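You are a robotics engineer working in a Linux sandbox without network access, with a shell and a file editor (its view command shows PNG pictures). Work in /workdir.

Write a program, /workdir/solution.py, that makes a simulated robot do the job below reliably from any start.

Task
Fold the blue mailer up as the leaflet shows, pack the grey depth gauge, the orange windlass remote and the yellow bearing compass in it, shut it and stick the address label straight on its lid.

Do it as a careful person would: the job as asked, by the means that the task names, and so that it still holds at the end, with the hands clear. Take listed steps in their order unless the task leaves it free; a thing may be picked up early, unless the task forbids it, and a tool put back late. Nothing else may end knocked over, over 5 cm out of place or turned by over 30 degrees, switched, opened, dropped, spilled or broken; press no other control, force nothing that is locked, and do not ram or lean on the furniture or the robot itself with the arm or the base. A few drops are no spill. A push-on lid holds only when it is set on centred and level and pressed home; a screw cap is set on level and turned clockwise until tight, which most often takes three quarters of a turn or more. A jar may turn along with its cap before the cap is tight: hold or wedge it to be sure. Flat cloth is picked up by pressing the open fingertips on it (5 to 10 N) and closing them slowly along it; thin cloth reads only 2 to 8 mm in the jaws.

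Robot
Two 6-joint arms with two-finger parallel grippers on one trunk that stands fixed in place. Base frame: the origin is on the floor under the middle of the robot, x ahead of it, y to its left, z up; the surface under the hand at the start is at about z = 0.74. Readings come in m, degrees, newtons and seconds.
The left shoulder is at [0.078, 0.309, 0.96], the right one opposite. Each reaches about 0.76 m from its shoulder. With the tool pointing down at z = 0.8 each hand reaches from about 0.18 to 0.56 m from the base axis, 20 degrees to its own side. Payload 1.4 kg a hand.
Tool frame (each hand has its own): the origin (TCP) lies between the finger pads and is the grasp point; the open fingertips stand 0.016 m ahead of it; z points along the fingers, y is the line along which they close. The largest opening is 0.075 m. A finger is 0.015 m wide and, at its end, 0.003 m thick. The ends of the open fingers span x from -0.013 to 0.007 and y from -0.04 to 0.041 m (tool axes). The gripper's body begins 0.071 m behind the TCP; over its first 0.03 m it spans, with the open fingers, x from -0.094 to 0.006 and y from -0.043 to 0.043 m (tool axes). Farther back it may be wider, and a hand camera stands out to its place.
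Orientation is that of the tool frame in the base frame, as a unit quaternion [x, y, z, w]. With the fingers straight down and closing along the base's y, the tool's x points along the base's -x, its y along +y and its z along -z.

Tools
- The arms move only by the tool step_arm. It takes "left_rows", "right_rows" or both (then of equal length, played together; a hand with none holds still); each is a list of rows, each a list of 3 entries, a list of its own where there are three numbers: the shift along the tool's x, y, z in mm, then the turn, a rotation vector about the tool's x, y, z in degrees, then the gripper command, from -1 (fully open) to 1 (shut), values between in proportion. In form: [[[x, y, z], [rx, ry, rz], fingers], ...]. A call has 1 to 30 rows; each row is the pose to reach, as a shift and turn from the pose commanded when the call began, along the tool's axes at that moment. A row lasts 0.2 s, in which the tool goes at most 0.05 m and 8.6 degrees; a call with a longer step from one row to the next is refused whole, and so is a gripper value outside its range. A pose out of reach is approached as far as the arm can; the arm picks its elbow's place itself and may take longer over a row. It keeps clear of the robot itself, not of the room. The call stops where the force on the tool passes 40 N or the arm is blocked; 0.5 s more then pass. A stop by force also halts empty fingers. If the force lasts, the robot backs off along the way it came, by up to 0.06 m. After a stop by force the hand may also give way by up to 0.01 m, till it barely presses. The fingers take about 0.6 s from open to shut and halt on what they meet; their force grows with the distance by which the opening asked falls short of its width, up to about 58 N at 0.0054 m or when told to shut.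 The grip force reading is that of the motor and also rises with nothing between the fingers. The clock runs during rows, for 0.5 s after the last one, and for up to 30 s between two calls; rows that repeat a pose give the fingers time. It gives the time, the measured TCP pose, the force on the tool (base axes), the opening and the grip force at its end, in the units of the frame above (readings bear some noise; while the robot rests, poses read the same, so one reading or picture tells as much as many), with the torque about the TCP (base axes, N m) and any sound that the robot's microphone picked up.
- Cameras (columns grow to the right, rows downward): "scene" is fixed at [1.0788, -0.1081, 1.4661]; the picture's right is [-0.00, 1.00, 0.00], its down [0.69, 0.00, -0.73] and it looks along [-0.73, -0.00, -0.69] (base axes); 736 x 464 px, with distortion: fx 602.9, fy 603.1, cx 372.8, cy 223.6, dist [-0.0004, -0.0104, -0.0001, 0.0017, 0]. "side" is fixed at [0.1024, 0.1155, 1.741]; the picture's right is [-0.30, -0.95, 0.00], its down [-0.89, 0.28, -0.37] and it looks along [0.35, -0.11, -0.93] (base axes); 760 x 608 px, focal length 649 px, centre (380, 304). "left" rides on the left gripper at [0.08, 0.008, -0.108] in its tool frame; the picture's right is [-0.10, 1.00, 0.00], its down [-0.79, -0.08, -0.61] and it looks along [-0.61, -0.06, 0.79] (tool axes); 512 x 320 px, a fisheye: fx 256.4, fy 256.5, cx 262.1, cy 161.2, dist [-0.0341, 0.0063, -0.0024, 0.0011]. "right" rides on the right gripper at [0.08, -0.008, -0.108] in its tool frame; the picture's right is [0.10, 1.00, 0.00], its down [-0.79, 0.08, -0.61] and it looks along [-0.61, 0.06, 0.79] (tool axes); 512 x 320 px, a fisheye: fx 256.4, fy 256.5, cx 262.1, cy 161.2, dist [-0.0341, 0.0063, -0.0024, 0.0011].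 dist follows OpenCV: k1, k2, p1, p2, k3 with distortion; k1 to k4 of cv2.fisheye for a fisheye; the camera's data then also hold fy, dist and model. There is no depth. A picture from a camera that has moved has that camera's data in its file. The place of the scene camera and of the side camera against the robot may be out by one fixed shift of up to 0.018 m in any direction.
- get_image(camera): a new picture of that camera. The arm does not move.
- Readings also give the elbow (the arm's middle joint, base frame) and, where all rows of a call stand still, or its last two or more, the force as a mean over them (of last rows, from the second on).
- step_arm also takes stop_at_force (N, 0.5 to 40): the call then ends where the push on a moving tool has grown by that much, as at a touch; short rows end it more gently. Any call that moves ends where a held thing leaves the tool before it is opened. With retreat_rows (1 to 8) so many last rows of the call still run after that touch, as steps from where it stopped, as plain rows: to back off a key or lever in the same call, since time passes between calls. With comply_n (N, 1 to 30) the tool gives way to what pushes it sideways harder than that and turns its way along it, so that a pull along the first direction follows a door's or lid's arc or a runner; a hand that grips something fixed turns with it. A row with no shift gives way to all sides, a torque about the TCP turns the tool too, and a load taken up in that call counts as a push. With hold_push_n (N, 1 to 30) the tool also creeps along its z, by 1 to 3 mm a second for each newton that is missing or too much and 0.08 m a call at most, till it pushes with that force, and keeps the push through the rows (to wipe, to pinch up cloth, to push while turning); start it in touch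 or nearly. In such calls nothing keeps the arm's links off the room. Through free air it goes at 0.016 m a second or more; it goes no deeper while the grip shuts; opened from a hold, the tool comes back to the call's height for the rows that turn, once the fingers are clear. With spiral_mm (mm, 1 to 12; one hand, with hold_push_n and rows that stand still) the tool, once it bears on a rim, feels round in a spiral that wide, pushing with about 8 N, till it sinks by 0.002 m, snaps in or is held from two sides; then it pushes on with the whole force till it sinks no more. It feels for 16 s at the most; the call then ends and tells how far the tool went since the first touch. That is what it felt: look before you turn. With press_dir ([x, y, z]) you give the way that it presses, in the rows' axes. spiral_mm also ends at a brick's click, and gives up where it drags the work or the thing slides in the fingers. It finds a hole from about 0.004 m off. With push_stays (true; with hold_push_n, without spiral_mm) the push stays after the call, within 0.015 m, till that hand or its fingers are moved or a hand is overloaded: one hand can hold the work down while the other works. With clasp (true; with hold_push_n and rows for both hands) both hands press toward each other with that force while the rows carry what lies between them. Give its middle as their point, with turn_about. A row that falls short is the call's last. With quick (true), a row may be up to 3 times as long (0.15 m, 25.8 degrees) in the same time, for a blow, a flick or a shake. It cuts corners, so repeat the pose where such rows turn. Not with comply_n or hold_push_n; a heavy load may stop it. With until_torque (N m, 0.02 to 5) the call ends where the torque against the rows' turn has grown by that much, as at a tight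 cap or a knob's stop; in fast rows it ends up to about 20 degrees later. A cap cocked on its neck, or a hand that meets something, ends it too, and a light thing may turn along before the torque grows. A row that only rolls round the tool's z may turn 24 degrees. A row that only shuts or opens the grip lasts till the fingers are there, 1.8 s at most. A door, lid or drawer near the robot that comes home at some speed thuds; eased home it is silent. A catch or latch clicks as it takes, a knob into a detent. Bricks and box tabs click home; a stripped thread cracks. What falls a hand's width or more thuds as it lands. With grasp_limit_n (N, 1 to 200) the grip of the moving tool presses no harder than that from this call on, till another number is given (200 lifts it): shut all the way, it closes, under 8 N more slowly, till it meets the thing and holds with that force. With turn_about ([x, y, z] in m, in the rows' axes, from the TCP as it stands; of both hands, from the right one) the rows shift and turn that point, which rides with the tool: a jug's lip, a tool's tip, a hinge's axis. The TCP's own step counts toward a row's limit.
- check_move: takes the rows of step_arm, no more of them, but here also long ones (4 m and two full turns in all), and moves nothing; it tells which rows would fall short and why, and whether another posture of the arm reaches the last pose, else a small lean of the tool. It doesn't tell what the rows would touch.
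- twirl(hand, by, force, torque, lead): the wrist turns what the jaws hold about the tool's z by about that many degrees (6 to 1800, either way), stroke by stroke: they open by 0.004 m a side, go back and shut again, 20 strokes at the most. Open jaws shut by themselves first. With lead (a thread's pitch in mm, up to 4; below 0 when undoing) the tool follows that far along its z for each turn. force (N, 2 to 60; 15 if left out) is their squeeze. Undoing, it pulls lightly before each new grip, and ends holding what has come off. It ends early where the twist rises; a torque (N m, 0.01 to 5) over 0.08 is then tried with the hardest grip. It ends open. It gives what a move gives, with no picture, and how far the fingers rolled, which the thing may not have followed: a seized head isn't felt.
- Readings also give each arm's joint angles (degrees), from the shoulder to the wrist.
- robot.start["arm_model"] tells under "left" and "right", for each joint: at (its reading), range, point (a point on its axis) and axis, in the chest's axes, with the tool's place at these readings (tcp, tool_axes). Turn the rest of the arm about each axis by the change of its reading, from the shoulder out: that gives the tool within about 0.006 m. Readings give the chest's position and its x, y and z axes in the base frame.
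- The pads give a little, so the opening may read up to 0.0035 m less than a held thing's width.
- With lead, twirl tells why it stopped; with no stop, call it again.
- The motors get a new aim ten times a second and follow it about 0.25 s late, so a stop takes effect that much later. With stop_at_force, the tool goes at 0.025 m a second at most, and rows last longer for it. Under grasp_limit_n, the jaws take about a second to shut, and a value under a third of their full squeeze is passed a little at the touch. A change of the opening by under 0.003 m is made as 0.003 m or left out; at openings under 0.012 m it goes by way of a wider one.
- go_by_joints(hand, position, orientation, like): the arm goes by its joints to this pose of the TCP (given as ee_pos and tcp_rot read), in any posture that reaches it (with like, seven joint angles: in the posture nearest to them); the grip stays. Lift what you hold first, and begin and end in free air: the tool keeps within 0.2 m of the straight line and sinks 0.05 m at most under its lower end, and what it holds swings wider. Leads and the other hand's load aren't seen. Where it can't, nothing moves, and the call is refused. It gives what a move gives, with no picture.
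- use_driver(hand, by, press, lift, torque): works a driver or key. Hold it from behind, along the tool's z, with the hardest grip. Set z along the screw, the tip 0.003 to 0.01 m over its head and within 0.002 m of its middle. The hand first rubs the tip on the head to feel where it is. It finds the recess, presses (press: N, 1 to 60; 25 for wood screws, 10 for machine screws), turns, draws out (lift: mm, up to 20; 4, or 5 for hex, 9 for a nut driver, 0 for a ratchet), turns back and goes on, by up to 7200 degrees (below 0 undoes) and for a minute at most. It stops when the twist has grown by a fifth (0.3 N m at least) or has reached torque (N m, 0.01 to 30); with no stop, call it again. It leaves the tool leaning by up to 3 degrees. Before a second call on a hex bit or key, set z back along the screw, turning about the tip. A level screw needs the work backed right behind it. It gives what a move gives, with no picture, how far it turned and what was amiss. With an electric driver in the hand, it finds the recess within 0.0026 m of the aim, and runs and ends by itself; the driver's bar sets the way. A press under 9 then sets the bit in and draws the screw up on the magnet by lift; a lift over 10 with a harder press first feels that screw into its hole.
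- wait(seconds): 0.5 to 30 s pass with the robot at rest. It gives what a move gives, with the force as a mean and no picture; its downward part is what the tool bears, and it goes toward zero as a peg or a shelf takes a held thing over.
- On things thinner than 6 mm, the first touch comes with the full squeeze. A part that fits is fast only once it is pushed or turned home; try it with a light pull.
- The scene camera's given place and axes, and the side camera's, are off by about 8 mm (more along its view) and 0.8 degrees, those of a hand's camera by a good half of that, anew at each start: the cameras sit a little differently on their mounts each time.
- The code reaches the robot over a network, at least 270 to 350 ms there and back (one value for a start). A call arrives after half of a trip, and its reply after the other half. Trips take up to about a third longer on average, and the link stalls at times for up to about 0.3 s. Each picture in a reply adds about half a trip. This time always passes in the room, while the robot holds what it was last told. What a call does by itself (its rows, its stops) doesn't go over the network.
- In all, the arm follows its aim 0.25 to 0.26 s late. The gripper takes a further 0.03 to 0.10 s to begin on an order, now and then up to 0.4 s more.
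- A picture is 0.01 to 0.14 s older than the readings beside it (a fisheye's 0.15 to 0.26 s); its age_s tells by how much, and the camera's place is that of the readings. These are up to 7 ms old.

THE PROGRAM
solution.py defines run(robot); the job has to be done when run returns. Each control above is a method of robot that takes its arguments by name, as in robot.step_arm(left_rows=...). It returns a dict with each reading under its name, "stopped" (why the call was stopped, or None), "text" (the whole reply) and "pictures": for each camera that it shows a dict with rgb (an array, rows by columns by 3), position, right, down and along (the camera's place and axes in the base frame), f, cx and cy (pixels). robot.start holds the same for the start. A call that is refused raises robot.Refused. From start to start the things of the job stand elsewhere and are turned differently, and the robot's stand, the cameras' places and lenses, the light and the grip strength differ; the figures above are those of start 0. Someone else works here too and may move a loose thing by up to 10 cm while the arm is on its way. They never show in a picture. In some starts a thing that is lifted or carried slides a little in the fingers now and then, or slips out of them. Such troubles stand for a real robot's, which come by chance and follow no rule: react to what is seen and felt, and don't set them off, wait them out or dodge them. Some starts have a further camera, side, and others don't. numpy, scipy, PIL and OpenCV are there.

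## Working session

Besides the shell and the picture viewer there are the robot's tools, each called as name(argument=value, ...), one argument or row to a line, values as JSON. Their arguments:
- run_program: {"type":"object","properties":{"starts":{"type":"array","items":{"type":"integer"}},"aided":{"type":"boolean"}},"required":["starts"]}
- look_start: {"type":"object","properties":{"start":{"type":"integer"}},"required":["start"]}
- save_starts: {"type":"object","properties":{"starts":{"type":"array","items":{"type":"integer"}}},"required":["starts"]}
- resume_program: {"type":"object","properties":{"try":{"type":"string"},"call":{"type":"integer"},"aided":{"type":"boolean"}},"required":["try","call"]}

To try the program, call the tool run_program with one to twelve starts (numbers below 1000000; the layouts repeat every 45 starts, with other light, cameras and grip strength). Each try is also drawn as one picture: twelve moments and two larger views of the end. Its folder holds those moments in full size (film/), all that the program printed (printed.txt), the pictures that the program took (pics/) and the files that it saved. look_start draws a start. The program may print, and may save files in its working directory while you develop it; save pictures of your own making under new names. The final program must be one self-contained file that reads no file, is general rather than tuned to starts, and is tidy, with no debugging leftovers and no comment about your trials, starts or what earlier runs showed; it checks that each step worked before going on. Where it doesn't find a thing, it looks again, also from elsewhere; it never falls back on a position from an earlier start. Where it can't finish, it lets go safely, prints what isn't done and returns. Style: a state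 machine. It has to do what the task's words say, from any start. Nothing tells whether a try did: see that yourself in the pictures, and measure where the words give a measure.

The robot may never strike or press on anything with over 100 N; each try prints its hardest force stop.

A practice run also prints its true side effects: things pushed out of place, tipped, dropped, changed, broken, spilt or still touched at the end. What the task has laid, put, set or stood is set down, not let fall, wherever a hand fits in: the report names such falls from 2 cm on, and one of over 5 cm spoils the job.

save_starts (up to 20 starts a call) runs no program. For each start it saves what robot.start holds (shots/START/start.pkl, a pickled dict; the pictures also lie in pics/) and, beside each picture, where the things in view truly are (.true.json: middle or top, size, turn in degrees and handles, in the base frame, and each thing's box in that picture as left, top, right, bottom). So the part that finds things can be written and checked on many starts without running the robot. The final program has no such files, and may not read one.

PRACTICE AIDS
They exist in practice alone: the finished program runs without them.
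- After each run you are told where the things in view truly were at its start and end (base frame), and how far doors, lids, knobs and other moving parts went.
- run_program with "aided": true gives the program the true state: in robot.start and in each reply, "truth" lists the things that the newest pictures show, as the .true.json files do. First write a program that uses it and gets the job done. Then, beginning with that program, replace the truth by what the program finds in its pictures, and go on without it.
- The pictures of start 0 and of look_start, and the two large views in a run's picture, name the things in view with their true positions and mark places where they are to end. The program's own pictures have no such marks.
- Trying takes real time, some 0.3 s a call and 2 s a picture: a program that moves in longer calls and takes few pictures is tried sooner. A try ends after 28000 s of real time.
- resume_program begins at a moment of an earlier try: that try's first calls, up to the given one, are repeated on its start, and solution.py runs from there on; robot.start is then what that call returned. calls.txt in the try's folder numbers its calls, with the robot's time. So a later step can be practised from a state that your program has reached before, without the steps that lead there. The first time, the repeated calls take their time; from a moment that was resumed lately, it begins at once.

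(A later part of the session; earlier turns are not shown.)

View /workdir/runs/071_start33/film.png

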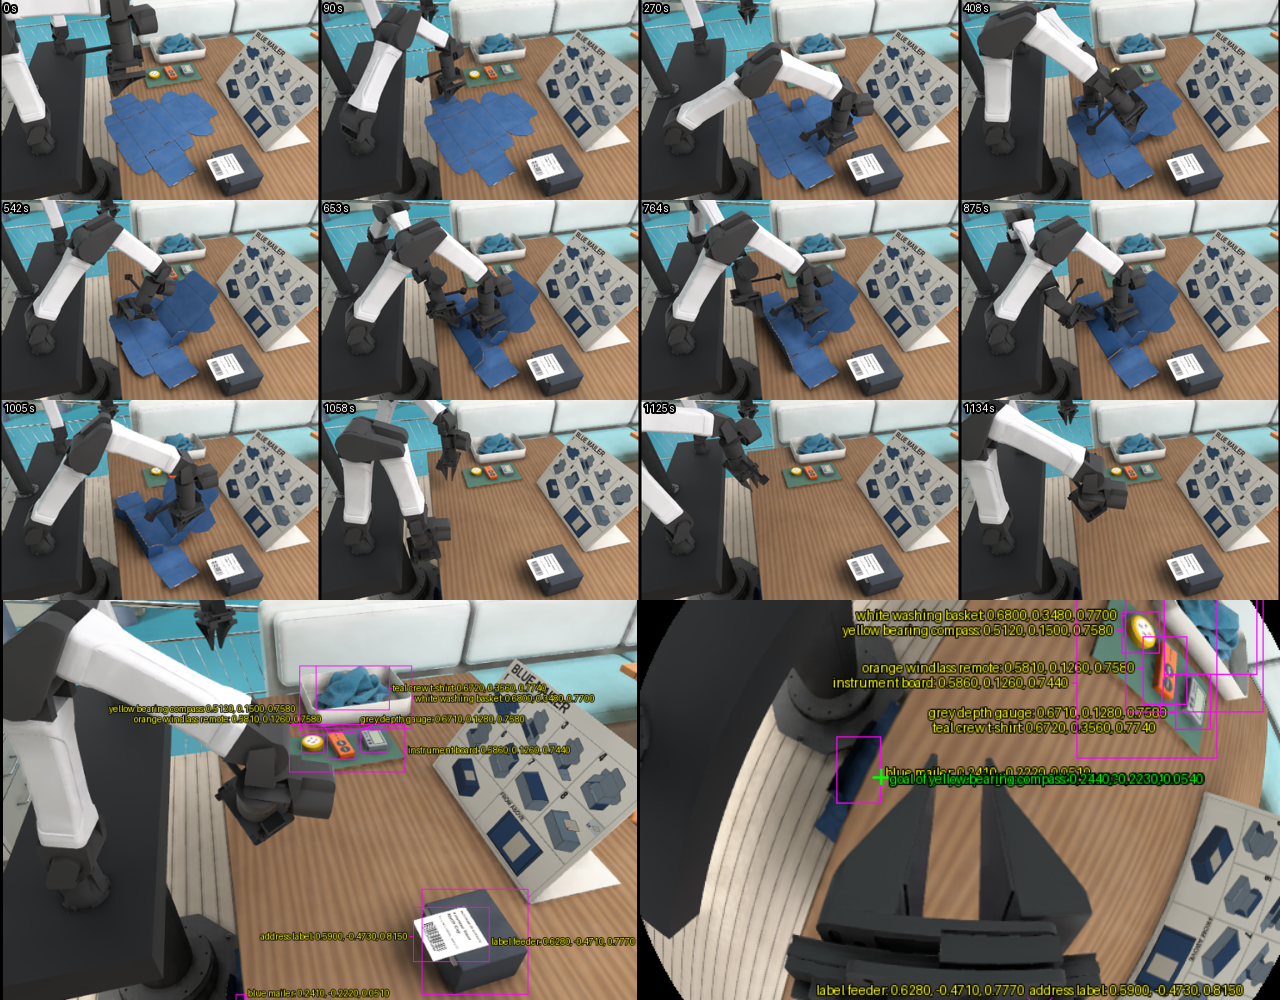

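```bash
cd /workdir/dev; cat p50_work.py
```

```text
# ---------------------------------------------------------------- moving about and watching the mailer

MOST_LAG = 0.145  # an arm that gives way farther than this under a load counts as blocked


def level_doubt(place, metres, degrees):
    return free_twists(place[:3, 3], (metres, metres, 0), (0, 0, degrees))


def merit(margins, liking):
    least = margins.min(-1)
    return np.minimum(least, 0.9) + 0.3 * np.clip(margins, -3, 1.6).mean(-1) + liking * np.clip(least + 0.5, 0, 1)


class Manoeuvre:
    """Named lists of steps, and further margins and a liking by which to choose among such manoeuvres.

    snug is by how much less than the usual margin it may come near the card.
    """

    def __init__(self, margins=(), liking=0.0, snug=0.0, **parts):
        self.parts, self.margins, self.liking, self.snug = parts, margins, liking, snug

    def __getitem__(self, name):
        return self.parts[name]

    @property
    def steps(self):
        """The steps that are to be checked for room."""
        return [step for part in self.parts.values() for step in part if step.card is not None]


class Errand:
    """What a hand is to do: build makes the manoeuvre from numbers within bounds, for the things as then known."""

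    def __init__(self, hand, build, bounds, numbers=None, margin=None):
        self.hand, self.build, self.bounds, self.numbers, self.margin = hand, build, bounds, numbers, margin

    def __call__(self):
        return self.build(*self.numbers)


class Workplace:
    """The robot, the room and the mailer as they are known, and the ways to move among them and look again."""

    def __init__(self, robot):
        self.motion = Motion(robot)
        self.arms = self.motion.arms
        self.eyes = Eyes(self.motion)
        self.room = Room()
        self.random = np.random.default_rng(0)
        self.mailer = None
        self.locked = []  # the side walls whose tabs are home

    def posture(self, hand):
        arm = self.arms[hand]
        return Posture(arm, arm.joints_at(arm.goal), max(arm.opening, arm.grip), arm.load)

    def sweep(self, errand, around=None):
        """All the room that an arm takes on an errand, as one posture; or else only so much room around its fingers."""
        arm, steps = self.arms[errand.hand], errand().steps
        posture = Posture(arm, np.array([arm.true.solve(step.pose)[0] for step in steps]),
                          np.array([step.opening for step in steps]))
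        keep = [0] if around else np.r_[0:len(FINGERS):3, len(FINGERS):posture.balls.shape[1]]
        posture.balls, posture.told = (balls[:, keep].reshape(-1, 4) + (0, 0, 0, around or 0) for balls in (posture.balls, posture.told))
        return posture

    def margins(self, hand, manoeuvre, other=None, moved=np.eye(4)):
        """[try, margin]: the least margins of a stack of manoeuvres, were they moved along with the mailer."""
        arm, steps = self.arms[hand], [step.moved(moved) for step in manoeuvre.steps]
        solved = [arm.true.solve(step.pose) for step in steps]
        reach = np.min([np.minimum(joint_margin(joints) + 4, stretch - 3) for joints, stretch in solved], 0) / 10
        least = np.full(reach.shape + (6,), 2.0)
        least[:, 0] = reach
        near = reach >= min(0, np.median(reach))
        least[~near, 1:], moved = -3, np.broadcast_to(moved, reach.shape + (4, 4))[near]
        for step, (joints, _) in zip(steps, solved):
            load = step.yielding(arm.true.frames(joints))
            posture = Posture(arm, joints[near], np.broadcast_to(step.opening, reach.shape)[near], load[near])
            least[near] = np.minimum(least[near], self.room.margins(posture, step.card.frames(), other, step.touch, moved))
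            if load.any():
                lag = size(arm.true.tool(joints + load)[..., :3, 3] - step.pose[..., :3, 3])
                least[:, 0] = np.minimum(least[:, 0], (MOST_LAG - lag) / 0.035)
        least[:, 5] += manoeuvre.snug
        return np.column_stack([least] + [np.broadcast_to(margin, reach.shape) for margin in manoeuvre.margins])

    def plan(self, errand, other=None):
        """The errand with its best numbers and its least margin; other is the posture to keep clear of."""
        def rate(tries):
            manoeuvre = errand.build(*tries.T)
            return merit(self.margins(errand.hand, manoeuvre, other), manoeuvre.liking)

        best = optimise(rate, *zip(*errand.bounds), self.random)[0]
        return Errand(errand.hand, errand.build, errand.bounds, best,
                      self.margins(errand.hand, errand.build(*best[:, None]), other).min())

    def travel(self, hand, pose, opening, held=None, settle=True):
        """Takes a hand through free air to a pose; held is what it carries, as balls in the tool's frame."""
        arm = self.arms[hand]
        if arm.adrift:
            self.motion.anchor(hand)
        if arm.grip > opening + 0.01:
            self.motion.move(hand, Step(arm.meant, opening))
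        way, angle = apart(arm.meant, pose)
        if way > 0.12 or angle > 25:
            arm.seen = np.zeros(6)
        route = self.room.route(arm, arm.true.solve(pose)[0], max(opening, arm.opening), self.mailer.frames(),
                                self.posture(OTHER[hand]), held)
        if route is None:
            raise Setback(f'no free way for the {hand} hand')
        self.motion.move(hand, [Step(arm.true.tool(joints), opening) for joints in route])
        if settle:
            self.motion.settle([hand])

    @staticmethod
    def berth(hand):
        """Where a hand waits, its camera toward the mailer."""
        return frame(leaning(-70 * SIDE[hand], 0, -10), (0.31, 0.36 * SIDE[hand], 0.97))

    def parked(self, hand):
        return Posture(self.arms[hand], self.arms[hand].true.solve(self.berth(hand))[0], OPEN)

    def park(self, hand):
        arm = self.arms[hand]
        if apart(arm.meant, self.berth(hand))[0] > 0.02:
            self.travel(hand, self.berth(hand), arm.grip if arm.grip > 0.005 else 0.02, settle=False)

    def gaze(self, hand, point, worth):
        """A view from where a hand's camera looks at a point, if there is room; worth rates the views that it could have."""
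        arm, opening = self.arms[hand], 0.02
        yaw, about_x, about_y, distance, off = self.random.uniform((-180, -50, -50, 0.19, 12), (180, 50, 40, 0.36, 42), (2000, 5)).T
        rotation = leaning(yaw, about_x, about_y)
        way = turned(rotation, turned(turn(Y, -off), Z))
        poses = tool_at(rotation, point - scaled(way, distance), CAMERA)
        margins = self.margins(hand, Manoeuvre(hover=[Step(poses, opening, card=self.mailer)]), self.posture(OTHER[hand])).min(1)
        poses = poses[(margins > 1.2) & (way[:, 2] < -0.4)][:50]
        if len(poses):
            ways = abs(arm.true.solve(poses)[0] - arm.joints).sum(1)
            best = np.argmax([worth(view) for view in self.eyes.imagine(hand, poses, opening)] * (1 - ways / 1500))
            self.travel(hand, poses[best], opening, settle=False)
        return self.eyes.view(hand)

    def behold(self, hand, point, bearing=-Z, radius=0.05):
        """A free view of what lies round a point, if it can be along the given bearing."""
        card, ring = self.mailer.frames(), point + 0.005 * Z + radius * np.vstack([turned(turn(Z, np.arange(0, 360, 45)), X), 0 * X])

        def worth(view):
            seen = view.shows(view.project(ring), 20) & ~view.hidden(ring) & (first_hits(card, view.eye, ring)[0] > 0.995)
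            return (2 + unit(point - view.eye) @ bearing) * (0.1 + seen.mean())

        return self.gaze(hand, point, worth)

    def look(self, views, metres=0.003, degrees=1.0, doubts=(), ranges=()):
        """Fits the mailer to the views. It is taken to be that near to where it was, and its folds within their doubts;
        but it may have been moved farther, and the folds that have ranges may be anywhere within them."""
        fast = [name for side in self.locked for name in wall_parts(side) + ears_of(side) + ['front', 'back']]
        doubts = dict.fromkeys(NAMES[1:], 0.7) | dict.fromkeys(fast, 0.0) | dict.fromkeys(ranges, 7) | dict(doubts)

        def fitted(mailer, wider=1.0):
            return Fit(mailer, views, level_doubt(mailer.place, wider * metres, wider * degrees), doubts)

        fit = fitted(self.mailer)
        if fit.quality < 0.6:
            other = fitted(seek(views, self.mailer, 0.12, 40, {}, self.random), 2)
            fit = other if other.quality > fit.quality + 0.1 else fit

        def better(other):
            """Whether another fit matches clearly more edges and covers no less of the blue."""
            return other.score > fit.score + 20 and np.diff(coverage(views, [fit.mailer, other.mailer]))[0] > -0.0002

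        if len(ranges) > 1 and not all(fit.shows(name) for name in ranges):
            other = fitted(seek(views, fit.mailer, 0.003, 1, ranges, self.random))
            fit = other if better(other) else fit
        for name, (low, high) in dict(ranges).items():
            for angle in np.linspace(low + 4, high - 4, 2 + int((high - low) / 22)):
                if abs(angle - fit.mailer.folds[name]) > 9:
                    other = fitted(fit.mailer.folded({name: angle}))
                    if other.shows(name) and low - 5 < other.mailer.folds[name] < high + 5 and better(other):
                        fit = other
        if fit.quality < 0.35:
            raise Setback('the mailer is not where it was')
        self.eyes.learn(fit)
        self.mailer = fit.mailer.folded({name: self.mailer.folds[name] for name in ranges if not fit.shows(name)})
        return fit

    def measure(self, hands, ranges):
        """Finds the angles of creases within their ranges, from further places where the first views do not tell."""
        views = self.eyes.views(hands[0], 'scene')
        for attempt in range(2 + len(ranges)):
            fit = self.look(views, 0.005, 2, ranges=ranges)
            unclear = [name for name in ranges if not fit.shows(name)]
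            if not unclear or attempt > len(ranges):
                return unclear
            name, frames = unclear[attempt % len(unclear)], self.mailer.frames()
            flap = Flap(self.mailer, name)
            views.append(self.gaze(hands[attempt % len(hands)], flap.point(flap.middle, flap.length / 2), lambda view: (
                insight(view, frames, name) * min(min(size(view.eye - old.eye), 0.15) for old in views))))

    def sights_of(self, hand, count):
        """Joint angles from which a hand's camera looks at the blank."""
        yaw, about_x, about_y, u, v, height = self.random.uniform(
            (-180, -45, -40, -0.08, -0.06, 0.18), (180, 45, 35, 0.16, 0.14, 0.3), (60 * count, 6)).T
        rotation = leaning(yaw, about_x, about_y)
        gaze = turned(rotation, (-0.61, 0, 0.79))
        eye = carry(self.mailer.place, vector(u, SIDE[hand] * v, 0)) + scaled(gaze, height / gaze[:, 2])
        joints, stretch = self.arms[hand].true.solve(tool_at(rotation, eye, CAMERA))
        good = (gaze[:, 2] < -0.6) & (rotation[:, 2, 2] < -0.6) & (np.minimum(joint_margin(joints), stretch) > 8)
        return joints[good][:count]

    def next_sights(self, seen):
        """For both hands at once: the sights most unlike those so far that a straight move leads to."""
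        card, choices = self.mailer.frames(), []
        starts = {hand: arm.joints_at(arm.goal) for hand, arm in self.arms.items()}
        for pair in zip(*(self.sights_of(hand, 400) for hand in SIDE)):
            ends = dict(zip(SIDE, pair))
            postures = {hand: Posture(self.arms[hand], np.linspace(starts[hand], ends[hand], 16), OPEN) for hand in SIDE}
            margins = np.min([self.room.margins(postures[hand], card, postures[OTHER[hand]])[:, 1:].min(1)
                              for hand in SIDE], 0)
            if margins[-1] > 1.6 and margins.min() > min(1.6, margins[0] - 0.1):
                novelty = sum(min([80.0] + [size(ends[hand] - old[hand]) for old in seen]) for hand in SIDE)
                choices.append((novelty - 0.25 * max(abs(ends[hand] - starts[hand]).sum() for hand in SIDE), ends))
                if len(choices) == 6:
                    break
        if not choices:
            raise Setback('no free place to look at the blank from')
        return max(choices, key=lambda choice: choice[0])[1]

    def find_blank(self):
        """Finds the flat blank with the fixed cameras, and keeps the hands well away from what stands round it."""
        views = self.eyes.views(*self.eyes.fixed)
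        place = search(views, BLANK, TABLE, 0.006, 4)[0]
        fit = Fit(Mailer(place), views, level_doubt(place, 0.012, 2.5), {})
        if fit.quality < 0.35:
            raise Setback('the flat mailer is not to be seen')
        self.mailer, middle = fit.mailer, on_table(spot_of(fit.mailer.place) * (1, 1, 0))
        self.room.add('leaflet', middle @ shift(0.32, 0, 0) @ LEAFLET_BOX, (0.1, 0.35, 0.16))
        self.room.add('board', middle, (0.5, 0.2, 0.015))
        self.room.add('basket', middle @ shift(0.15, 0.5, 0), (0.35, 0.32, 0.1))
        self.room.add('feeder', middle @ shift(0.15, -0.42, 0), (0.35, 0.26, 0.09))

    def calibrate(self):
        """Looks at the flat blank from many sides with both hands, to learn where the hands truly are."""
        before, seen, views = self.eyes.view('scene'), [], []
        for _ in range(8):
            seen.append(self.next_sights(seen))
            try:
                self.motion.play({hand: [Step(arm.true.tool(seen[-1][hand]), OPEN)] * 2 for hand, arm in self.arms.items()},
                                 speed=0.035)
            except Setback:
                for hand in SIDE:
                    self.motion.anchor(hand)
            views += self.eyes.views(*SIDE)
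        for hand in SIDE:
            self.park(hand)
        views += self.eyes.views(*self.eyes.fixed)
        first, after = Fit(self.mailer, [before], np.zeros((6, 0)), {}, rounds=11).views[0], copy.copy(self.eyes.last['scene'])
        after.pose, after.slack = first.pose, first.slack[:, :0]
        fit = Fit(self.mailer, [after], level_doubt(self.mailer.place, 0.02, 4), {}, rounds=11)
        way, angle = apart(self.mailer.place, fit.mailer.place)
        if len(fit.matched) > 30 and (way > 0.005 or angle > 1.5 or fit.quality < 0.35):
            raise Setback('the blank has moved')
        self.mailer = Mailer(self.eyes.calibrate(self.mailer.place, views + [before]))
```

```bash
cd /workdir/dev; cat p60_hands.py
```

```text
# ---------------------------------------------------------------- choosing hands and places, and doing the folds

ROOMY, TIGHT = 0.7, 0.45
EITHER = (-1, 1)
ANY_LEAN = [(-180, 180), (-50, 50), (-45, 45)]
BACK_EAR_GRIP = [(0.08, 0.115), (0.02, 0.047), (-90, 120), EITHER]
WALL_GRIP = [(-0.042, 0.03), (0.022, 0.045), (-46, 46), EITHER]
FRONT_GRIP = [(-0.08, 0.08), (0.022, 0.04), (-46, 46), EITHER]
ANY_PUSH = [(0.016, 0.022)] + 2 * [(-180, 180), (-58, 58), (-45, 45)]
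INNER_GRIP = [(-0.045, 0.045), (0.025, 0.052), (-100, 100), EITHER]
ROLL = [(-0.03, 0.025), (-45, 10), (14, 30)]
SEAT = [(-0.02, 0.02), EITHER, (-25, 25), (-14, 14), (0.004, 0.05)]


def card_balls(mailer):
    """The mailer's cut edges as balls in its own frame."""
    index = np.flatnonzero(SAMPLE_CUT & ~SAMPLE_SLIT)[::2]
    points = carry(mailer.at(np.eye(4)).frames()[SAMPLE_PANEL[index]], vector(*SAMPLE_PLACE[index].T, CARD / 2))
    return vector(*points.T, CARD / 2)


def hands_for(name):
    """Both hands, first the one on that panel's side."""
    return ('left', 'right') if name.startswith('left') else ('right', 'left')


def either(hands, build, bounds):
    """The options to do one errand with one of these hands."""
    return [[Errand(hand, build, bounds)] for hand in hands]


class Hands(Workplace):
    """Plans manoeuvres and carries them out.

    An option is a list of errands: the first is to be done now, the others must be possible at the same place.
    """

    def __init__(self, robot):
        super().__init__(robot)
        self.wish = None        # the spot where the mailer had best lie
        self.cramped = False    # whether the last errand found no room, so that another spot is to be tried
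        self.unsure = {}        # ranges of the folds that were worked on and are not yet measured
        self.letting_go = None  # the hand that helps with one errand, and its steps to leave the mailer
        self.hoist = None       # the hand that holds the back wall up, its step to do so, and its steps to leave
        self.carrier = None     # the hand that carries an item or the label

    def free_hands(self, first='left'):
        busy = self.hoist[0] if self.hoist else self.carrier
        return [hand for hand in (first, OTHER[first]) if hand != busy]

    def states_of(self, worker):
        """A function that gives the states through which a worker takes the mailer, wherever that then lies."""
        folds = [step.card.folds for step in worker().steps][::-2]
        return lambda: [self.mailer] + [self.mailer.folded(state) for state in folds[::-1]]

    def bearing_down(self, press=15):
        """Makes the errands on which the other hand could hold the mailer still for a worker."""
        def hold(worker):
            pushes, states, hand = worker().steps, self.states_of(worker), OTHER[worker.hand]
            if not self.locked:
                return [Errand(hand, lambda *p: bear_down(states(), pushes, press, *p), [
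                    (-0.05, 0.06 if self.mailer.folds['back'] > 3 else 0.24), (-0.16, 0.16), (-180, 180), (-40, 40), (0.035, 0.07)])]
            side = hand if hand in self.locked else self.locked[0]
            return [Errand(hand, lambda *p: wall_grip(states(), side, 12, *p), WALL_GRIP),
                    Errand(hand, lambda *p: wall_grip(states(), 'front', 10, *p), FRONT_GRIP)][:len(self.locked)]
        return hold

    def roomiest(self, errands, other, enough=ROOMY):
        """The plan for the first of the errands that has room, else the best one."""
        plans = []
        for errand in errands:
            plans.append(self.plan(errand, other))
            if plans[-1].margin > enough:
                break
        return max(plans, key=lambda plan: plan.margin)

    def team(self, errand, hold):
        """The least margin and the plans of a worker and its helper, who take turns to make room for each other."""
        teams, other = [], None
        for attempt in range(3):
            worker = self.plan(errand, other)
            if worker.margin < 0 and other is None:
                return worker.margin, worker, None
            helper = self.roomiest(hold(worker), self.sweep(worker))
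            teams.append((min(worker.margin, helper.margin), worker, helper))
            if helper.margin > min(teams[0][1].margin - 0.01, ROOMY) and worker.margin > min(teams[0][1].margin - 0.15, ROOMY):
                break
            other = self.sweep(self.roomiest(hold(worker), self.sweep(worker, 0.08)) if attempt == 0 else helper)
        return max(teams, key=lambda team: team[0])

    def choose(self, options, hold=None):
        """The least margin, the errand and the helper's errand of the first option that has room, else of the best."""
        best = (-np.inf,)
        for errand, *others in options:
            if hold:
                margin, worker, helper = self.team(errand, hold)
            else:
                worker, helper = self.plan(errand, self.parked(OTHER[errand.hand])), None
                margin = worker.margin
            margin = min([margin] + [self.plan(other).margin for other in others if margin > 0])
            best = max(best, (margin, worker, helper), key=lambda choice: choice[0])
            if margin > ROOMY:
                break
        return best

    def station(self, errands):
        """The errands' least margin with the mailer at the spot that suits them best, and that spot."""
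        balls, back, start = card_balls(self.mailer), inverse(self.mailer.place), spot_of(self.mailer.place)
        cuts = np.cumsum([3] + [len(errand.bounds) for errand in errands[:-1]])
        lack = min(self.room.gaps(moved_balls(self.mailer.place, balls)).min(), 0)

        def margins(tries):
            spots, *numbers = np.split(tries, cuts, 1)
            places, halfway = on_table(spots), on_table((spots + start) / 2)
            return np.column_stack(
                [self.room.gaps(moved_balls(places, balls)).min(1) / 0.008,
                 (self.room.gaps(moved_balls(halfway, balls)).min(1) - lack) / 0.008 + 1.5]
                + [self.margins(errand.hand, errand.build(*own.T), None, places @ back) for errand, own in zip(errands, numbers)])

        wish = self.wish + self.cramped * self.random.uniform(-1, 1, 3) * (0.04, 0.05, 25)
        bounds = [(0.26, 0.44), (wish[1] - 0.12, wish[1] + 0.1), (-55, 35)]
        best = optimise(lambda tries: merit(margins(tries), -size((tries[:, :3] - wish) / (0.15, 0.5, 80))),
                        *zip(*bounds + [bound for errand in errands for bound in errand.bounds]), self.random, 360, 8)[0]
        return margins(best[None]).min(), best[:3]

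    def way_to(self, spot):
        """Places through which the mailer can slide to a spot, or None."""
        balls, start, share = card_balls(self.mailer), spot_of(self.mailer.place), np.linspace(0, 1, 13)[:, None]

        def places(bends):
            bulge = bends[..., None, :3] * (1 - share) + bends[..., None, 3:] * share
            return on_table(start + share * (spot - start) + 4 * share * (1 - share) * bulge * (0.05, 0.05, 20))

        ends = self.room.gaps(moved_balls(on_table([start, spot]), balls)).min(1)
        wanted = np.minimum(0.006, np.minimum(ends[0] + 0.01 * share, ends[1] + 0.01 * (1 - share)))[:, 0]

        def lack(bends):
            return np.maximum(wanted - self.room.gaps(moved_balls(places(bends), balls)).min(-1), 0).max(-1)

        bends = np.zeros(6)
        if lack(bends) > 0.001:
            bends = optimise(lambda tries: -lack(tries) - 0.0005 * size(tries), [-1] * 6, [1] * 6, self.random, 60, 6)[0]
        return list(places(bends)[2::2]) if lack(bends) < 0.005 else None

    def handles(self):
        """The standing flaps by which the mailer can be slid before it has a finished wall."""
        return [side + ' back ear' for side in ('right', 'left') if 65 < self.mailer.folds[side + ' back ear'] < 110]

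    def slide(self, spot):
        """Slides the mailer to a spot, by a finished wall or else by a standing ear; tells whether it could.

        A back wall that is half up is held a little higher on the way: were it bent back, the lid would tip the blank over.
        """
        way = self.way_to(spot)
        if way is None:
            return False

        def states():
            back = self.mailer.folds['back']
            led = self.mailer.folded({'back': back + 6 * (20 < back < 70)})
            raised = [led.at(shift(0, 0, 0.002) @ place) for place in [self.mailer.place] + way]
            return [self.mailer] + raised + [self.mailer.at(way[-1])]

        options = [option for side in self.locked for option in either(
            hands_for(side), lambda *p, side=side: wall_grip(states(), side, 0, *p), WALL_GRIP)]
        options = options or [option for name in self.handles() for option in either(
            hands_for(name), lambda *p, name=name: crank(self.mailer, name, [name], states(), [], 0, *p), BACK_EAR_GRIP)]
        margin, worker, _ = self.choose(options)
        if margin < 0.15:
            return False
        self.park(OTHER[worker.hand])
        steps = self.arrive(worker)
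        self.grasp(worker.hand, steps)
        self.motion.move(worker.hand, steps['work'][:-1], speed=0.012, rate=3)
        self.motion.settle([worker.hand])
        self.mailer = steps['work'][-1].card
        self.motion.move(worker.hand, steps['work'][-1:] + steps['leave'], speed=0.015, slips=3)
        self.look(self.eyes.views(worker.hand, 'scene'), 0.007, 3)
        return True

    def prepare(self, options, hold=None):
        """Plans an errand and its helper, if need be after sliding the mailer to where there is room for them."""
        margin, worker, helper = self.choose(options, hold)
        if margin < TIGHT and (self.locked or self.handles()) and self.mailer.folds['lid'] < 60:
            stations = []
            for errands in 3 * options:
                stations.append(self.station(errands))
                if max(stations, key=lambda station: station[0])[0] > (ROOMY if len(stations) < len(options) else TIGHT):
                    break
            for better, spot in sorted(stations, key=lambda station: -station[0]):
                if better > margin + 0.1 and self.slide(spot):
                    margin, worker, helper = self.choose(options, hold)
                    break
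        self.cramped = margin < 0.05
        if self.cramped:
            raise Setback('there is no room for the hands')
        return worker, helper

    def arrive(self, errand, doubts=(), held=None):
        """Takes a hand to the start of its errand, looks at the mailer again, and gives the manoeuvre."""
        first, before = errand()['hover'][0], self.mailer.place
        self.travel(errand.hand, first.pose, first.told, held)
        self.look(self.eyes.views(errand.hand, 'scene'), doubts=doubts)
        way, angle = apart(before, self.mailer.place)
        if way > 0.012 or angle > 5:
            raise Setback('the mailer has moved')
        steps = errand()
        self.motion.move(errand.hand, steps['hover'])
        self.motion.settle([errand.hand])
        return steps

    def grasp(self, hand, steps, force=25, thinnest=0.001):
        self.motion.move(hand, steps['enter'], speed=0.012)
        for limit in sorted({25, force}) if steps['shut'] else ():
            self.motion.move(hand, steps['shut'], grasp_limit_n=limit)
            if self.arms[hand].opening < thinnest:
                raise Setback('the fingers hold nothing')

    def begin(self, options, hold=None, doubts=()):
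        """Plans one of the options, sets the helper on if it has one, and takes the worker to its start."""
        if self.hoist:
            worker = self.roomiest([errand for errand, *_ in options if errand.hand != self.hoist[0]], self.posture(self.hoist[0]))
            if worker.margin < 0.05:
                self.cramped = True
                raise Setback('there is no room beside the hand that holds the back wall')
            return worker, self.arrive(worker, doubts)
        worker, helper = self.prepare(options, hold)
        self.park(worker.hand if helper else OTHER[worker.hand])
        if helper:
            steps = self.arrive(helper)
            self.grasp(helper.hand, steps)
            self.motion.move(helper.hand, steps['work'][-1], speed=0.008)
            self.letting_go = helper.hand, steps['leave']
        return worker, self.arrive(worker, doubts)

    def let_go(self):
        if self.letting_go:
            (hand, steps), self.letting_go = self.letting_go, None
            self.motion.move(hand, steps, speed=0.015, slips=3)

    def lower_hoist(self):
        if self.hoist:
            (hand, _, steps), self.hoist = self.hoist, None
            self.letting_go = hand, steps
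        self.let_go()

    def verify(self, hand, expected):
        """Lets go of the mailer and measures the folds that were worked on."""
        self.mailer = self.mailer.folded(expected)
        self.let_go()
        self.measure(self.free_hands(hand), self.unsure)
        self.unsure = {}

    def withdraw(self, hand):
        """Frees a hand from whatever it was doing, far enough for its fingers to be clear of a wall between them."""
        arm, card = self.arms[hand], self.mailer.frames()
        pose, squeezing = arm.pose, arm.grip < arm.opening - 0.0008
        opening = min(arm.opening + 0.018, OPEN) if squeezing else arm.opening

        def margin(tool):
            joints, stretch = arm.true.solve(tool)
            margins = self.room.margins(Posture(arm, joints, opening), card, self.posture(OTHER[hand]))
            return min(margins.min(), stretch / 5, 1.3)

        if squeezing or arm.load.any() or margin(pose) < 1.3 or carry(pose, (0, 0, TIP))[2] < TABLE + 0.075:
            ways = [length * unit(Z * up - pose[:3, 2]) for length in (0.08, 0.045) for up in (0, 0.6, 3)]
            away = max((shift(*way) @ pose for way in ways), key=margin)
            self.motion.move(hand, [Step(pose, opening)] * 3 + [Step(away, opening)], speed=0.012, slips=3, grasp_limit_n=200)

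    def recover(self):
        """After a setback: takes the hands away and looks how things stand."""
        if self.mailer is None:
            return
        helper, self.letting_go = self.letting_go and self.letting_go[0], None
        if self.hoist and (self.cramped or self.arms[self.hoist[0]].opening < 0.001):
            helper, self.hoist = self.hoist[0], None
            self.unsure['back'] = (30, 90)
        if self.hoist:
            self.motion.move(*self.hoist[:2], speed=0.008, slips=3)
        free = self.free_hands(OTHER[helper or 'right'])
        for hand in free:
            self.withdraw(hand)
        for hand in free:
            self.park(hand)
        if self.eyes.calibrated:
            middle = carry(self.mailer.place, 0.03 * Z)
            self.look([self.behold(free[self.random.integers(len(free))], middle), self.eyes.view('scene')], 0.01, 4,
                      ranges=self.unsure)
            self.measure(free, self.unsure)
            self.unsure = {}

    def pinch(self, name, along):
        """Creases a flat flap, so that its edge stands off the table."""
        worker, steps = self.begin(self.pinching(name, along))
        hand, rest = worker.hand, self.mailer.folds[name]
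        self.unsure = {name: (0, 40)}
        self.motion.move(hand, steps['land'], speed=0.006)
        self.motion.move(hand, steps['squeeze'], grasp_limit_n=8)
        for part in (steps['lift'][:4], steps['lift'][4:]):
            self.motion.move(hand, part, grasp_limit_n=8, rate=3)
        caught = self.arms[hand].opening > 1.5 * steps['lift'][0].told
        self.motion.wait(10 if caught else 0.5)
        self.motion.move(hand, steps['leave'], grasp_limit_n=200, slips=3)
        self.verify(hand, {name: 0.6 * (rest + worker.numbers[3]) - 7 if caught else rest})

    def pinching(self, name, along):
        return either(hands_for(name), lambda *p: edge_pinch(self.mailer, name, *p), [along, EITHER, (-35, 35), (31, 50)])

    def push_over(self, name, along, top, press):
        """Pushes a creased flap far over, so that it springs back to upright."""
        def states():
            angles = [angle for angle in (35, 55, 75, 95, 115, 130, 139) if self.mailer.folds[name] + 5 < angle < top - 3]
            return [self.mailer] + [self.mailer.folded({name: angle}) for angle in angles + [top, 0.595 * top]]

        worker, steps = self.begin(either(hands_for(name), lambda *p: push(states(), name, name, *p), [along] + ANY_PUSH),
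                                   self.bearing_down(press), {name: 3})
        hand, ears = worker.hand, [side + ' front ear' for side in SIDE if name == 'front']
        self.unsure = {name: (0, 105)} | dict.fromkeys(ears, (-25, -5))
        self.motion.move(hand, steps['enter'], speed=0.012)
        boost = self.motion.bear(hand, steps['fold'], speed=0.008)
        self.motion.follow({hand: [steps['fold'][-1].boosted(boost)]}, speed=0.008)
        self.motion.wait(12)
        self.motion.move(hand, [step.boosted(min(boost, 1)) for step in steps['leave']], speed=0.015)
        self.verify(hand, {name: 0.595 * top} | dict.fromkeys(ears, -14))

    def cranking(self, name, crease, tops, bounds, hands, end=None, gap=0.022):
        """The options to crank a crease by a flap. A flap that leads another crease is held a little farther in,
        because card that is bent back does not spring back."""
        def build(top, *grip):
            mailer = self.mailer.folded({name: self.mailer.folds[name] + 7 * (name != crease)})
            return stroke(mailer, name, crease, top, springs_to(top) if end is None else end, 5 * (name != crease), *grip, gap=gap)

        return [option for top in tops for option in either(hands, lambda *p, top=top: build(top, *p), bounds)]

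    def crank_over(self, crease, options, doubts, force=200):
        worker, steps = self.begin(options, self.bearing_down(), doubts)
        hand, top = worker.hand, steps['work'][-1].card.folds[crease]
        self.grasp(hand, steps, force)
        rest = self.mailer.folds[crease]
        self.unsure = {crease: (min(rest, top) - 10, max(rest, 0.6 * top) + 6)}
        self.motion.move(hand, steps['work'])
        self.motion.wait(10)
        self.motion.move(hand, steps['ease'] + steps['leave'], speed=0.02, slips=3)
        self.verify(hand, {crease: top if top < rest else max(0.59 * top - (7 if crease == 'back' else 2), rest)})

    def squeeze_over(self, name, top):
        """Folds a wing far over against the lid, so that it springs back to square."""
        def build(*p):
            return squeeze([self.mailer] + bending(self.mailer, {name: top}, {name: springs_to(top)}), name, *p)

        worker, steps = self.begin(either(hands_for(name), build, [(0.185, 0.215), (0.04, 0.048), (-75, 75), (0, 25), EITHER]),
                                   self.bearing_down(), {name: 3, 'lid': 3})
        hand, count = worker.hand, 1 + int(np.argmax([step.card.folds[name] for step in steps['fold']]))
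        self.unsure = {name: (30, 110)}
        self.motion.move(hand, steps['enter'], speed=0.012)
        self.motion.move(hand, steps['fold'][:count], speed=0.008, slips=3, grasp_limit_n=200)
        self.motion.wait(10)
        self.motion.move(hand, steps['fold'][count:] + steps['leave'], speed=0.012, slips=3)
        self.verify(hand, {name: 0.58 * top})

    def raising(self, side, folds=()):
        def states():
            mailer = self.mailer.folded(dict(folds))
            rest = np.array([mailer.folds[name] for name in wall_parts(side)])
            bends = [(angle, rest[1] + 5 * give, rest[2] + 11 * give) for angle, give in
                     ((7, 0.4), (18, 0.8), (32, 1), (48, 1), (64, 1), (80, 1), (88, 1)) if angle > rest[0] + 4]
            return [mailer] + [mailer.folded(dict(zip(wall_parts(side), bend))) for bend in bends + [(48, *rest[1:])]]

        return Errand(side, lambda *p: push(states(), side + ' inner', side + ' outer', *p), [(-0.035, 0.035)] + ANY_PUSH)

    def rolling(self, side, folds=()):
        return Errand(side, lambda *p: roll(self.mailer.folded(dict(folds)), side, *p), ROLL)

    def raise_side(self, side):
        """Creases a side wall by pushing its inner wall up."""
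        outer, top, inner = wall_parts(side)
        steps = self.begin([[self.raising(side)]], self.bearing_down(), {inner: 3})[1]
        self.unsure = {outer: (0, 70), inner: (0, 80)}
        self.motion.move(side, steps['enter'], speed=0.012)
        self.motion.move(side, steps['fold'], speed=0.008)
        self.motion.wait(4)
        self.motion.move(side, steps['leave'], speed=0.015)
        self.verify(side, {outer: 45, inner: self.mailer.folds[inner] + 2})

    def roll_side(self, side):
        outer, top, inner = wall_parts(side)
        steps = self.begin([[self.rolling(side)]], self.bearing_down(), {outer: 3, inner: 3})[1]
        self.unsure, clicks = {outer: (30, 90), inner: (10, 110)}, self.motion.clicks
        self.motion.move(side, steps['enter'] + steps['bend'][:3], speed=0.01, grasp_limit_n=200)
        self.motion.follow({side: steps['bend'][3:]}, 0.004, speed=0.006, slips=3)
        self.mailer = self.mailer.folded({top: 54})
        self.motion.follow({side: steps['comb']}, 0.004, speed=0.006, slips=3)
        self.motion.wait(8)
        self.motion.follow({side: steps['squeeze']}, 0.003, speed=0.004, slips=3)
        for again, light in (([], 6), ([(steps['again'], 6)], 11)):
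            for part, force in again + [(steps['shut'][:2], 50), (steps['shut'][2:], 50)] + [([step] * 2, light) for step in steps['drag']]:
                if self.motion.clicks == clicks:
                    self.motion.move(side, part, speed=0.002, slips=3, grasp_limit_n=force)
        self.motion.move(side, steps['leave'], speed=0.012, slips=3, grasp_limit_n=200)
        self.check_lock(side, clicks)

    def seat_side(self, side):
        clicks, options = self.motion.clicks, either(hands_for(side), lambda *p: seat(self.mailer, side, *p), SEAT)
        worker, steps = self.begin(options, doubts={side + ' outer': 2})
        self.unsure = {side + ' outer': (30, 90), side + ' inner': (10, 110)}
        self.motion.move(worker.hand, steps['enter'], speed=0.008)
        for step in steps['work']:
            self.motion.move(worker.hand, [step] * 2, speed=0.003)
        self.motion.move(worker.hand, steps['leave'], speed=0.01)
        self.check_lock(side, clicks)

    def check_lock(self, side, clicks):
        """Takes a wall as locked if its tabs have clicked, and else measures how it stands."""
        standing = dict(zip(wall_parts(side), (90, 82, 98)))
        if self.motion.clicks == clicks:
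            self.verify(side, standing)
            if self.mailer.folds[side + ' outer'] < 82:
                self.mailer = self.mailer.folded({side + ' top': 54, side + ' inner': 62})
            return
        self.locked.append(side)
        self.unsure = {}
        self.mailer = self.mailer.folded(standing | dict.fromkeys(ears_of(side), 90) | {'front': 88.5, 'back': 89})
        self.lower_hoist()
        self.look(self.eyes.views(*SIDE, 'scene'), 0.008, 4, {'lid': 3})
```

```bash
cd /workdir/dev; cat p25_view.py p44_things.py; cat lib.py; ls /workdir/shots | wc -l; ls /workdir/shots | tr '\n' ' '
```

```text
# ---------------------------------------------------------------- pictures

COLOURS = {'wood': (0.27, -0.3), 'green': (-0.31, -0.13), 'blue': (-0.4, 0.35), 'teal': (-0.7, 0.12),
           'orange': (0.66, -0.76), 'yellow': (0.17, -1.1), 'grey': (-0.03, -0.02)}
SHADES = list(COLOURS) + ['dark', 'white', 'unseen']


class View:
    """A picture, its lens and the place of its camera."""

    def __init__(self, picture):
        self.rgb = np.asarray(picture['rgb'])
        self.size = np.array(self.rgb.shape[1::-1])
        self.focal = np.array([picture['f'], picture.get('fy') or picture['f']], float)
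        self.centre = np.array([picture['cx'], picture['cy']], float)
        self.fisheye = picture.get('model') == 'fisheye'
        self.dist = np.zeros(5) if picture.get('dist') is None else np.array(picture['dist'], float)
        u, _, vt = np.linalg.svd(np.array([picture['right'], picture['down'], picture['along']], float).T)
        self.pose = frame(u @ vt, picture['position'])
        self.slack = np.zeros((6, 0))
        self.robot = np.zeros((0, 4))
        self.mask = np.zeros(self.rgb.shape[:2], np.uint8)
        self.smooth = cv2.GaussianBlur(self.rgb.astype(np.float32), (0, 0), 0.7)
        red, green, blue = np.moveaxis(self.smooth, 2, 0)
        self.blueness = (blue - red) / (blue + red + 20)
        self.light = np.log(red + green + blue + 30)
        self.shades = None

    @property
    def eye(self):
        return self.pose[:3, 3]

    def lens(self, local):
        """Pixels of points that are given in the camera's own frame."""
        x, y, z = np.moveaxis(local, -1, 0)
        k = self.dist
        if self.fisheye:
            r = np.hypot(x, y) + 1e-12
            t = np.minimum(np.arctan2(r, z), 1.6)
            s = t * (1 + t ** 2 * (k[0] + t ** 2 * (k[1] + t ** 2 * (k[2] + t ** 2 * k[3])))) / r
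            x, y = x * s, y * s
        else:
            x, y = x / np.maximum(z, 0.01), y / np.maximum(z, 0.01)
            r2 = np.minimum(x * x + y * y, 1.0)
            s = 1 + r2 * (k[0] + r2 * (k[1] + r2 * k[4]))
            x, y = (x * s + 2 * k[2] * x * y + k[3] * (r2 + 2 * x * x),
                    y * s + 2 * k[3] * x * y + k[2] * (r2 + 2 * y * y))
        return np.stack([x, y], -1) * self.focal + self.centre

    def project(self, points):
        return self.lens((np.asarray(points, float) - self.eye) @ self.pose[:3, :3])

    def shows(self, pixels, margin=3):
        inside = ((pixels > margin) & (pixels < self.size - 1 - margin)).all(-1)
        x, y = np.moveaxis(np.clip(pixels, 0, self.size - 1).round().astype(int), -1, 0)
        return inside & (self.mask[y, x] == 0)

    def sample(self, image, pixels):
        pixels = pixels.astype(np.float32)
        return cv2.remap(image, pixels[..., 0], pixels[..., 1], cv2.INTER_LINEAR, borderMode=cv2.BORDER_REPLICATE)

    def hidden(self, points):
        """Whether the robot's arms or base stand between the camera and these points."""
        rays = points - self.eye
        length = np.linalg.norm(rays, axis=1)
        rays = rays / length[:, None]
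        balls = self.robot[:, :3] - self.eye
        along = rays @ balls.T
        miss = (balls ** 2).sum(1) - along ** 2
        blocked = ((miss < self.robot[:, 3] ** 2) & (along > 0) & (along < length[:, None])).any(1)
        ends = (np.array([BASE[0] - BASE[1], BASE[0] + BASE[1]]) - self.eye)[:, None] / (rays + 1e-12)
        enter, leave = ends.min(0).max(1), ends.max(0).min(1)
        return blocked | ((enter < leave) & (enter > 0) & (enter < length))

    def classify(self):
        """For each pixel the index of its shade; COLOURS holds the logarithms of red and of blue over green."""
        tint = np.log((self.smooth[..., ::2] + 8) / (self.smooth[..., 1:2] + 8))
        shades = np.argmin([size(tint - colour) for colour in COLOURS.values()], 0)
        grey, level = shades == SHADES.index('grey'), self.smooth.mean(2)
        shades[grey & (level < 125)], shades[grey & (level > 180)] = SHADES.index('dark'), SHADES.index('white')
        unseen, local = self.mask.copy(), (self.robot[:, :3] - self.eye) @ self.pose[:3, :3]
        for centre, radius in zip(local, self.robot[:, 3]):
            if centre[2] > radius:
                cv2.circle(unseen, self.lens(centre).round().astype(int), int(self.focal[0] * radius / size(centre)), 1, -1)
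        return np.where(unseen, SHADES.index('unseen'), shades)

    def evidence(self, own, other):
        """For each pixel: 1 where it has one of the own shades, -1 where it has one of the other ones, else 0."""
        if self.shades is None:
            self.shades = self.classify()
        return np.array([-1 if shade in other else shade in own for shade in SHADES], np.float32)[self.shades]

    def from_above(self, image, height, xs, ys):
        """The image as it lies on a level plane; 0 where the view does not show the plane."""
        grid = vector(xs[:, None], ys, height)
        pixels = self.project(grid)
        return self.sample(image, pixels) * (self.shows(pixels) & ((grid - self.eye) @ self.pose[:3, 2] > 0.02))


# ---------------------------------------------------------------- the things on the table

GROUND, GREYS = ('wood', 'green', 'blue'), ('grey', 'dark', 'white')
BOARD_TOP, FEEDER_TOP = TABLE + 0.009, TABLE + 0.075


def rounded(length, width, radius, middle=0.0):
    """The outline of a rectangle with round corners, its length along x."""
    return np.array([(middle + sx * (length / 2 - radius) + radius * math.cos(a), sy * (width / 2 - radius) + radius * math.sin(a))
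                     for k, (sx, sy) in enumerate(((1, 1), (-1, 1), (-1, -1), (1, -1)))
                     for a in np.radians(90 * k + np.linspace(5, 85, 5))])


class Shape:
    """How a thing looks: outlines that have its own shades, within others (or a rim) that have the other shades.

    sheen names the shades that its edge may also have, where it gleams or blurs into the ground.
    """

    def __init__(self, outlines, height, own, other=GROUND, around=None, turns=180, sheen=()):
        self.outlines, self.height, self.own, self.other, self.around, self.turns = outlines, height, own, other, around, turns
        self.half, self.sheen = abs(np.vstack(outlines)).max(0), sheen

    def patterns(self, yaw, cell):
        half = int((size(np.vstack(self.around or self.outlines)).max() + 0.026) / cell)
        inner, outer = np.zeros((2, 2 * half + 1, 2 * half + 1), np.uint8)
        for image, outlines in ((inner, self.outlines), (outer, self.around or ())):
            for outline in outlines:
                corners = (outline @ turn(Z, yaw)[:2, :2].T / cell + half)[:, ::-1]
                cv2.fillPoly(image, [(8 * corners).round().astype(np.int32)], 1, shift=3)
        if not self.around:
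            outer = cv2.dilate(inner, np.ones((9, 9), np.uint8))
        outer &= 1 - inner
        return np.float32(inner / inner.sum()), np.float32(-(outer / outer.sum()))

    def rim(self, count=48):
        """Evenly spaced points of the first outline, and its normals there."""
        loop = np.vstack([self.outlines[0], self.outlines[0][:1]])
        way = np.r_[0, np.cumsum(size(np.diff(loop, axis=0)))]
        points, ahead = (vector(*(np.interp(np.arange(count) * way[-1] / count + on, way, c) for c in loop.T), 0)
                         for on in (0, 1e-4))
        return points, unit(cross(ahead - points, Z))


FEEDER = (0.039, 0.118, 0.12)
BLANK = Shape([panel[3] for panel in PANELS.values()], 0, ['blue'], ['wood', 'green', 'teal', 'orange', 'yellow'], turns=360)
BOARD = Shape([rounded(0.28, 0.16, 0.002)], 0, ['green'], ['wood', 'blue'])
LABEL = Shape([rounded(0.09, 0.07, 0.001)], 0, ['white'], ['dark'], [rounded(*FEEDER[1:], 0.002, FEEDER[0])], 360)
LEAFLET = Shape([rounded(0.03, 0.42, 0.001, 0.015)], 0, GREYS, around=[rounded(0.055, 0.48, 0.001, 0.0025)], turns=360)
LEAFLET_BOX = frame(turn(Y, 28)) @ shift(0.1, 0, 0.14)
ITEMS = {'grey depth gauge': Shape([rounded(0.075, 0.052, 0.006)], 0.018, GREYS),
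         'orange windlass remote': Shape([rounded(0.1, 0.042, 0.006)], 0.018, ['orange'], sheen=['wood']),
         'yellow bearing compass': Shape([rounded(0.056, 0.056, 0.028)], 0.019, ['yellow'], turns=1, sheen=['wood', 'white'])}


def search(views, shape, level, cell=0.004, step=10, region=(-0.15, 1.0, -0.85, 0.8), yaws=None):
    """The place where the views best show a shape that stands at a level, and how well."""
    xs, ys = np.arange(*region[:2], cell), np.arange(*region[2:], cell)
    maps = np.array([view.from_above(view.evidence(shape.own, shape.other), level + shape.height / 2, xs, ys)
                     for view in views])
    evidence, best = (maps.sum(0) / np.maximum(abs(maps).sum(0), 1)).astype(np.float32), (-np.inf,)
    for yaw in range(*(yaws or (0, shape.turns)), step):
        inner, outer = (np.maximum(cv2.matchTemplate(np.pad(evidence, len(pattern) // 2), pattern, cv2.TM_CCORR), 0)
                        for pattern in shape.patterns(yaw, cell))
        _, score, _, (j, i) = cv2.minMaxLoc(inner * outer)
        best = max(best, (math.sqrt(score), yaw, xs[i], ys[j]))
    return frame(turn(Z, best[1]), (best[2], best[3], level)), best[0]


def outline_match(views, shape, places, other=None, card=None):
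    """How well the views show the shape's silhouette at each of the places, up to 1; card is what may hide it."""
    points, normals = shape.rim()
    places, middle = places[:, None], np.median(places, 0)
    total, count = 0, 0
    for view in views:
        eye = carry(inverse(frame(middle[:3, :3], middle[:3, 3])), view.eye)
        edge = points + scaled(Z, shape.height * (((eye - points) * normals).sum(1) < 0))
        seen = view.shows(view.project(carry(middle, edge))) & ~view.hidden(carry(middle, edge))
        if card is not None:
            seen &= first_hits(card, view.eye, carry(middle, edge + 0.004 * normals + 0.004 * Z))[0] > 0.995
        if seen.any():
            image = view.evidence([*shape.own, *shape.sheen], other or shape.other)
            for out in (0.001, 0.0025, 0.004):
                inner, outer = (view.sample(image, view.project(carry(places, (edge + way * normals)[seen])))
                                for way in (-out, out))
                total, count = total + (inner - outer).sum(1), count + 2 * seen.sum()
    return total / max(count, 100) + np.zeros(len(places))


def refine(views, shape, place, doubt, random, **options):
    """The best place within doubt (m along x, m along y, degrees) of the given one, and its match."""
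    def places(tries):
        return place @ frame(turn(Z, tries[..., 2] * (shape.turns > 1)), tries * (1, 1, 0))

    best, match = optimise(lambda tries: outline_match(views, shape, places(tries), **options),
                           -np.array(doubt), doubt, random, 150, 7)
    return places(best), match
from util import *
import time
for f in sorted(glob.glob('/workdir/dev/p[0-7][0-9]_*.py'))+['/workdir/dev/x_dev.py']: exec(compile(open(f).read(),f,'exec'))
def true_mailer(T):
    m=[t for t in T if t['name']=='blue mailer'][0]
    return Mailer(frame(turn(Z,m['yaw']+90),(m['centre'][0],m['centre'][1],0.74)),{SHORT(t['name']):t['now'] for t in T if 'now' in t})
def overlay(view,mailer,scale=1,im=None):
    im=cv2.resize(view.rgb,None,fx=scale,fy=scale,interpolation=cv2.INTER_CUBIC) if im is None else im
    i,p,o,b=visible_edges(view,mailer.frames())
    for a,bb in zip((view.project(p)+0.5)*scale-0.5,b): cv2.circle(im,tuple(int(v) for v in a.round()),0 if scale<2 else 1,(255,0,255) if bb else (255,255,0),-1)
    return im
def tile(ims,n,name='a'):
    h=max(i.shape[0] for i in ims); w=max(i.shape[1] for i in ims)
    ims=[np.pad(i,((0,h-i.shape[0]),(0,w-i.shape[1]),(0,0))) for i in ims]
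    while len(ims)%n: ims.append(0*ims[0])
    save(name,np.vstack([np.hstack(ims[j:j+n]) for j in range(0,len(ims),n)]))
def draw(steps,axes=(0,2),scale=1100,W=300,H=330,centre=(0.02,0.13),every=1):
    ims=[]
    for s in steps[::every]:
        if s.card is None: continue
        im=np.full((H,W,3),255,np.uint8); B=inverse(s.card.place)
        px=lambda p:np.stack([(p[...,axes[0]]-centre[0])*scale+W/2,H/2-(p[...,axes[1]]-centre[1])*scale],-1).round().astype(np.int32)
        for n,m in zip(NAMES,s.card.frames()):
            o=PANELS[n][3]; cv2.polylines(im,[px(carry(B@m,vector(o[:,0],o[:,1],CARD/2)))],True,(0,0,255) if n in s.touch else(160,160,220),1)
        for b in moved_balls(B@s.pose,SHUT_HAND+scaled(JAW,s.opening)[...,None]*(0,.5,0,0)): cv2.circle(im,tuple(int(v) for v in px(b)),max(1,int(b[3]*scale)),(60,60,60),1)
        a=carry(B,s.at); cv2.line(im,tuple(int(v) for v in px(a)),tuple(int(v) for v in px(a+turned(B,s.force)*0.01)),(255,0,0),2)
        cv2.putText(im,'%.0f'%(1000*s.opening),(3,14),0,0.5,(0,0,0),1); ims.append(im)
    return ims
def folder(run): return sorted(glob.glob('/workdir/runs/%s*'%run),key=len)[0]
class Replay:
    start={}; truth={}; fresh={}; n=0
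    def __init__(s,pics): s.pics=pics
    def get_image(s,camera): return dict(pictures={camera:s.pics[camera]})
def logs(run):
    L=pickle.load(open(folder(run)+'/log.pkl','rb'))
    F=sorted((f for f in glob.glob(folder(run)+'/pics/*.png') if not os.path.basename(f).startswith('000')),key=lambda f:int(os.path.basename(f).split('_')[0]))
    G=[l for l in L if 'cam' in l]
    if len(F)!=len(G): print('pics',len(F),'log',len(G))
    for l,f in zip(G[::-1],F[::-1]): l['run']=run; l['file']=f
    return L
def picture(l): return l.get('pic') or loadpic(l['file'])
def replay(l):
    j=thaw(l['state'],Replay({l['cam']:picture(l)})); j.eyes.__dict__.setdefault('last',{}); return j,j.eyes.view(l['cam'])
def worst(j,h,M,n=3,other=None):
    a=j.arms[h]; R=[]
    for part,steps in M.parts.items():
        for k,s in enumerate(steps):
            if s.card is None: continue
            q=a.true.solve(s.pose)[0]; Q=Posture(a,q[None],np.array([s.opening]),s.yielding(a.true.frames(q))[None]); m=j.room.margins(Q,s.card.frames(),other,s.touch)[0]
            R.append((round(float(m.min()),2),part,k,m.round(1).tolist(),q.round().tolist()))
    for r in sorted(R)[:n]: print('   ',*r)
50
0 1 10 11 12 13 14 15 16 17 18 19 2 20 21 22 23 24 25 26 27 28 29 3 30 31 32 33 34 35 36 37 38 39 4 40 41 42 43 44 45 46 47 5 6 7 8 9 90 91 
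```

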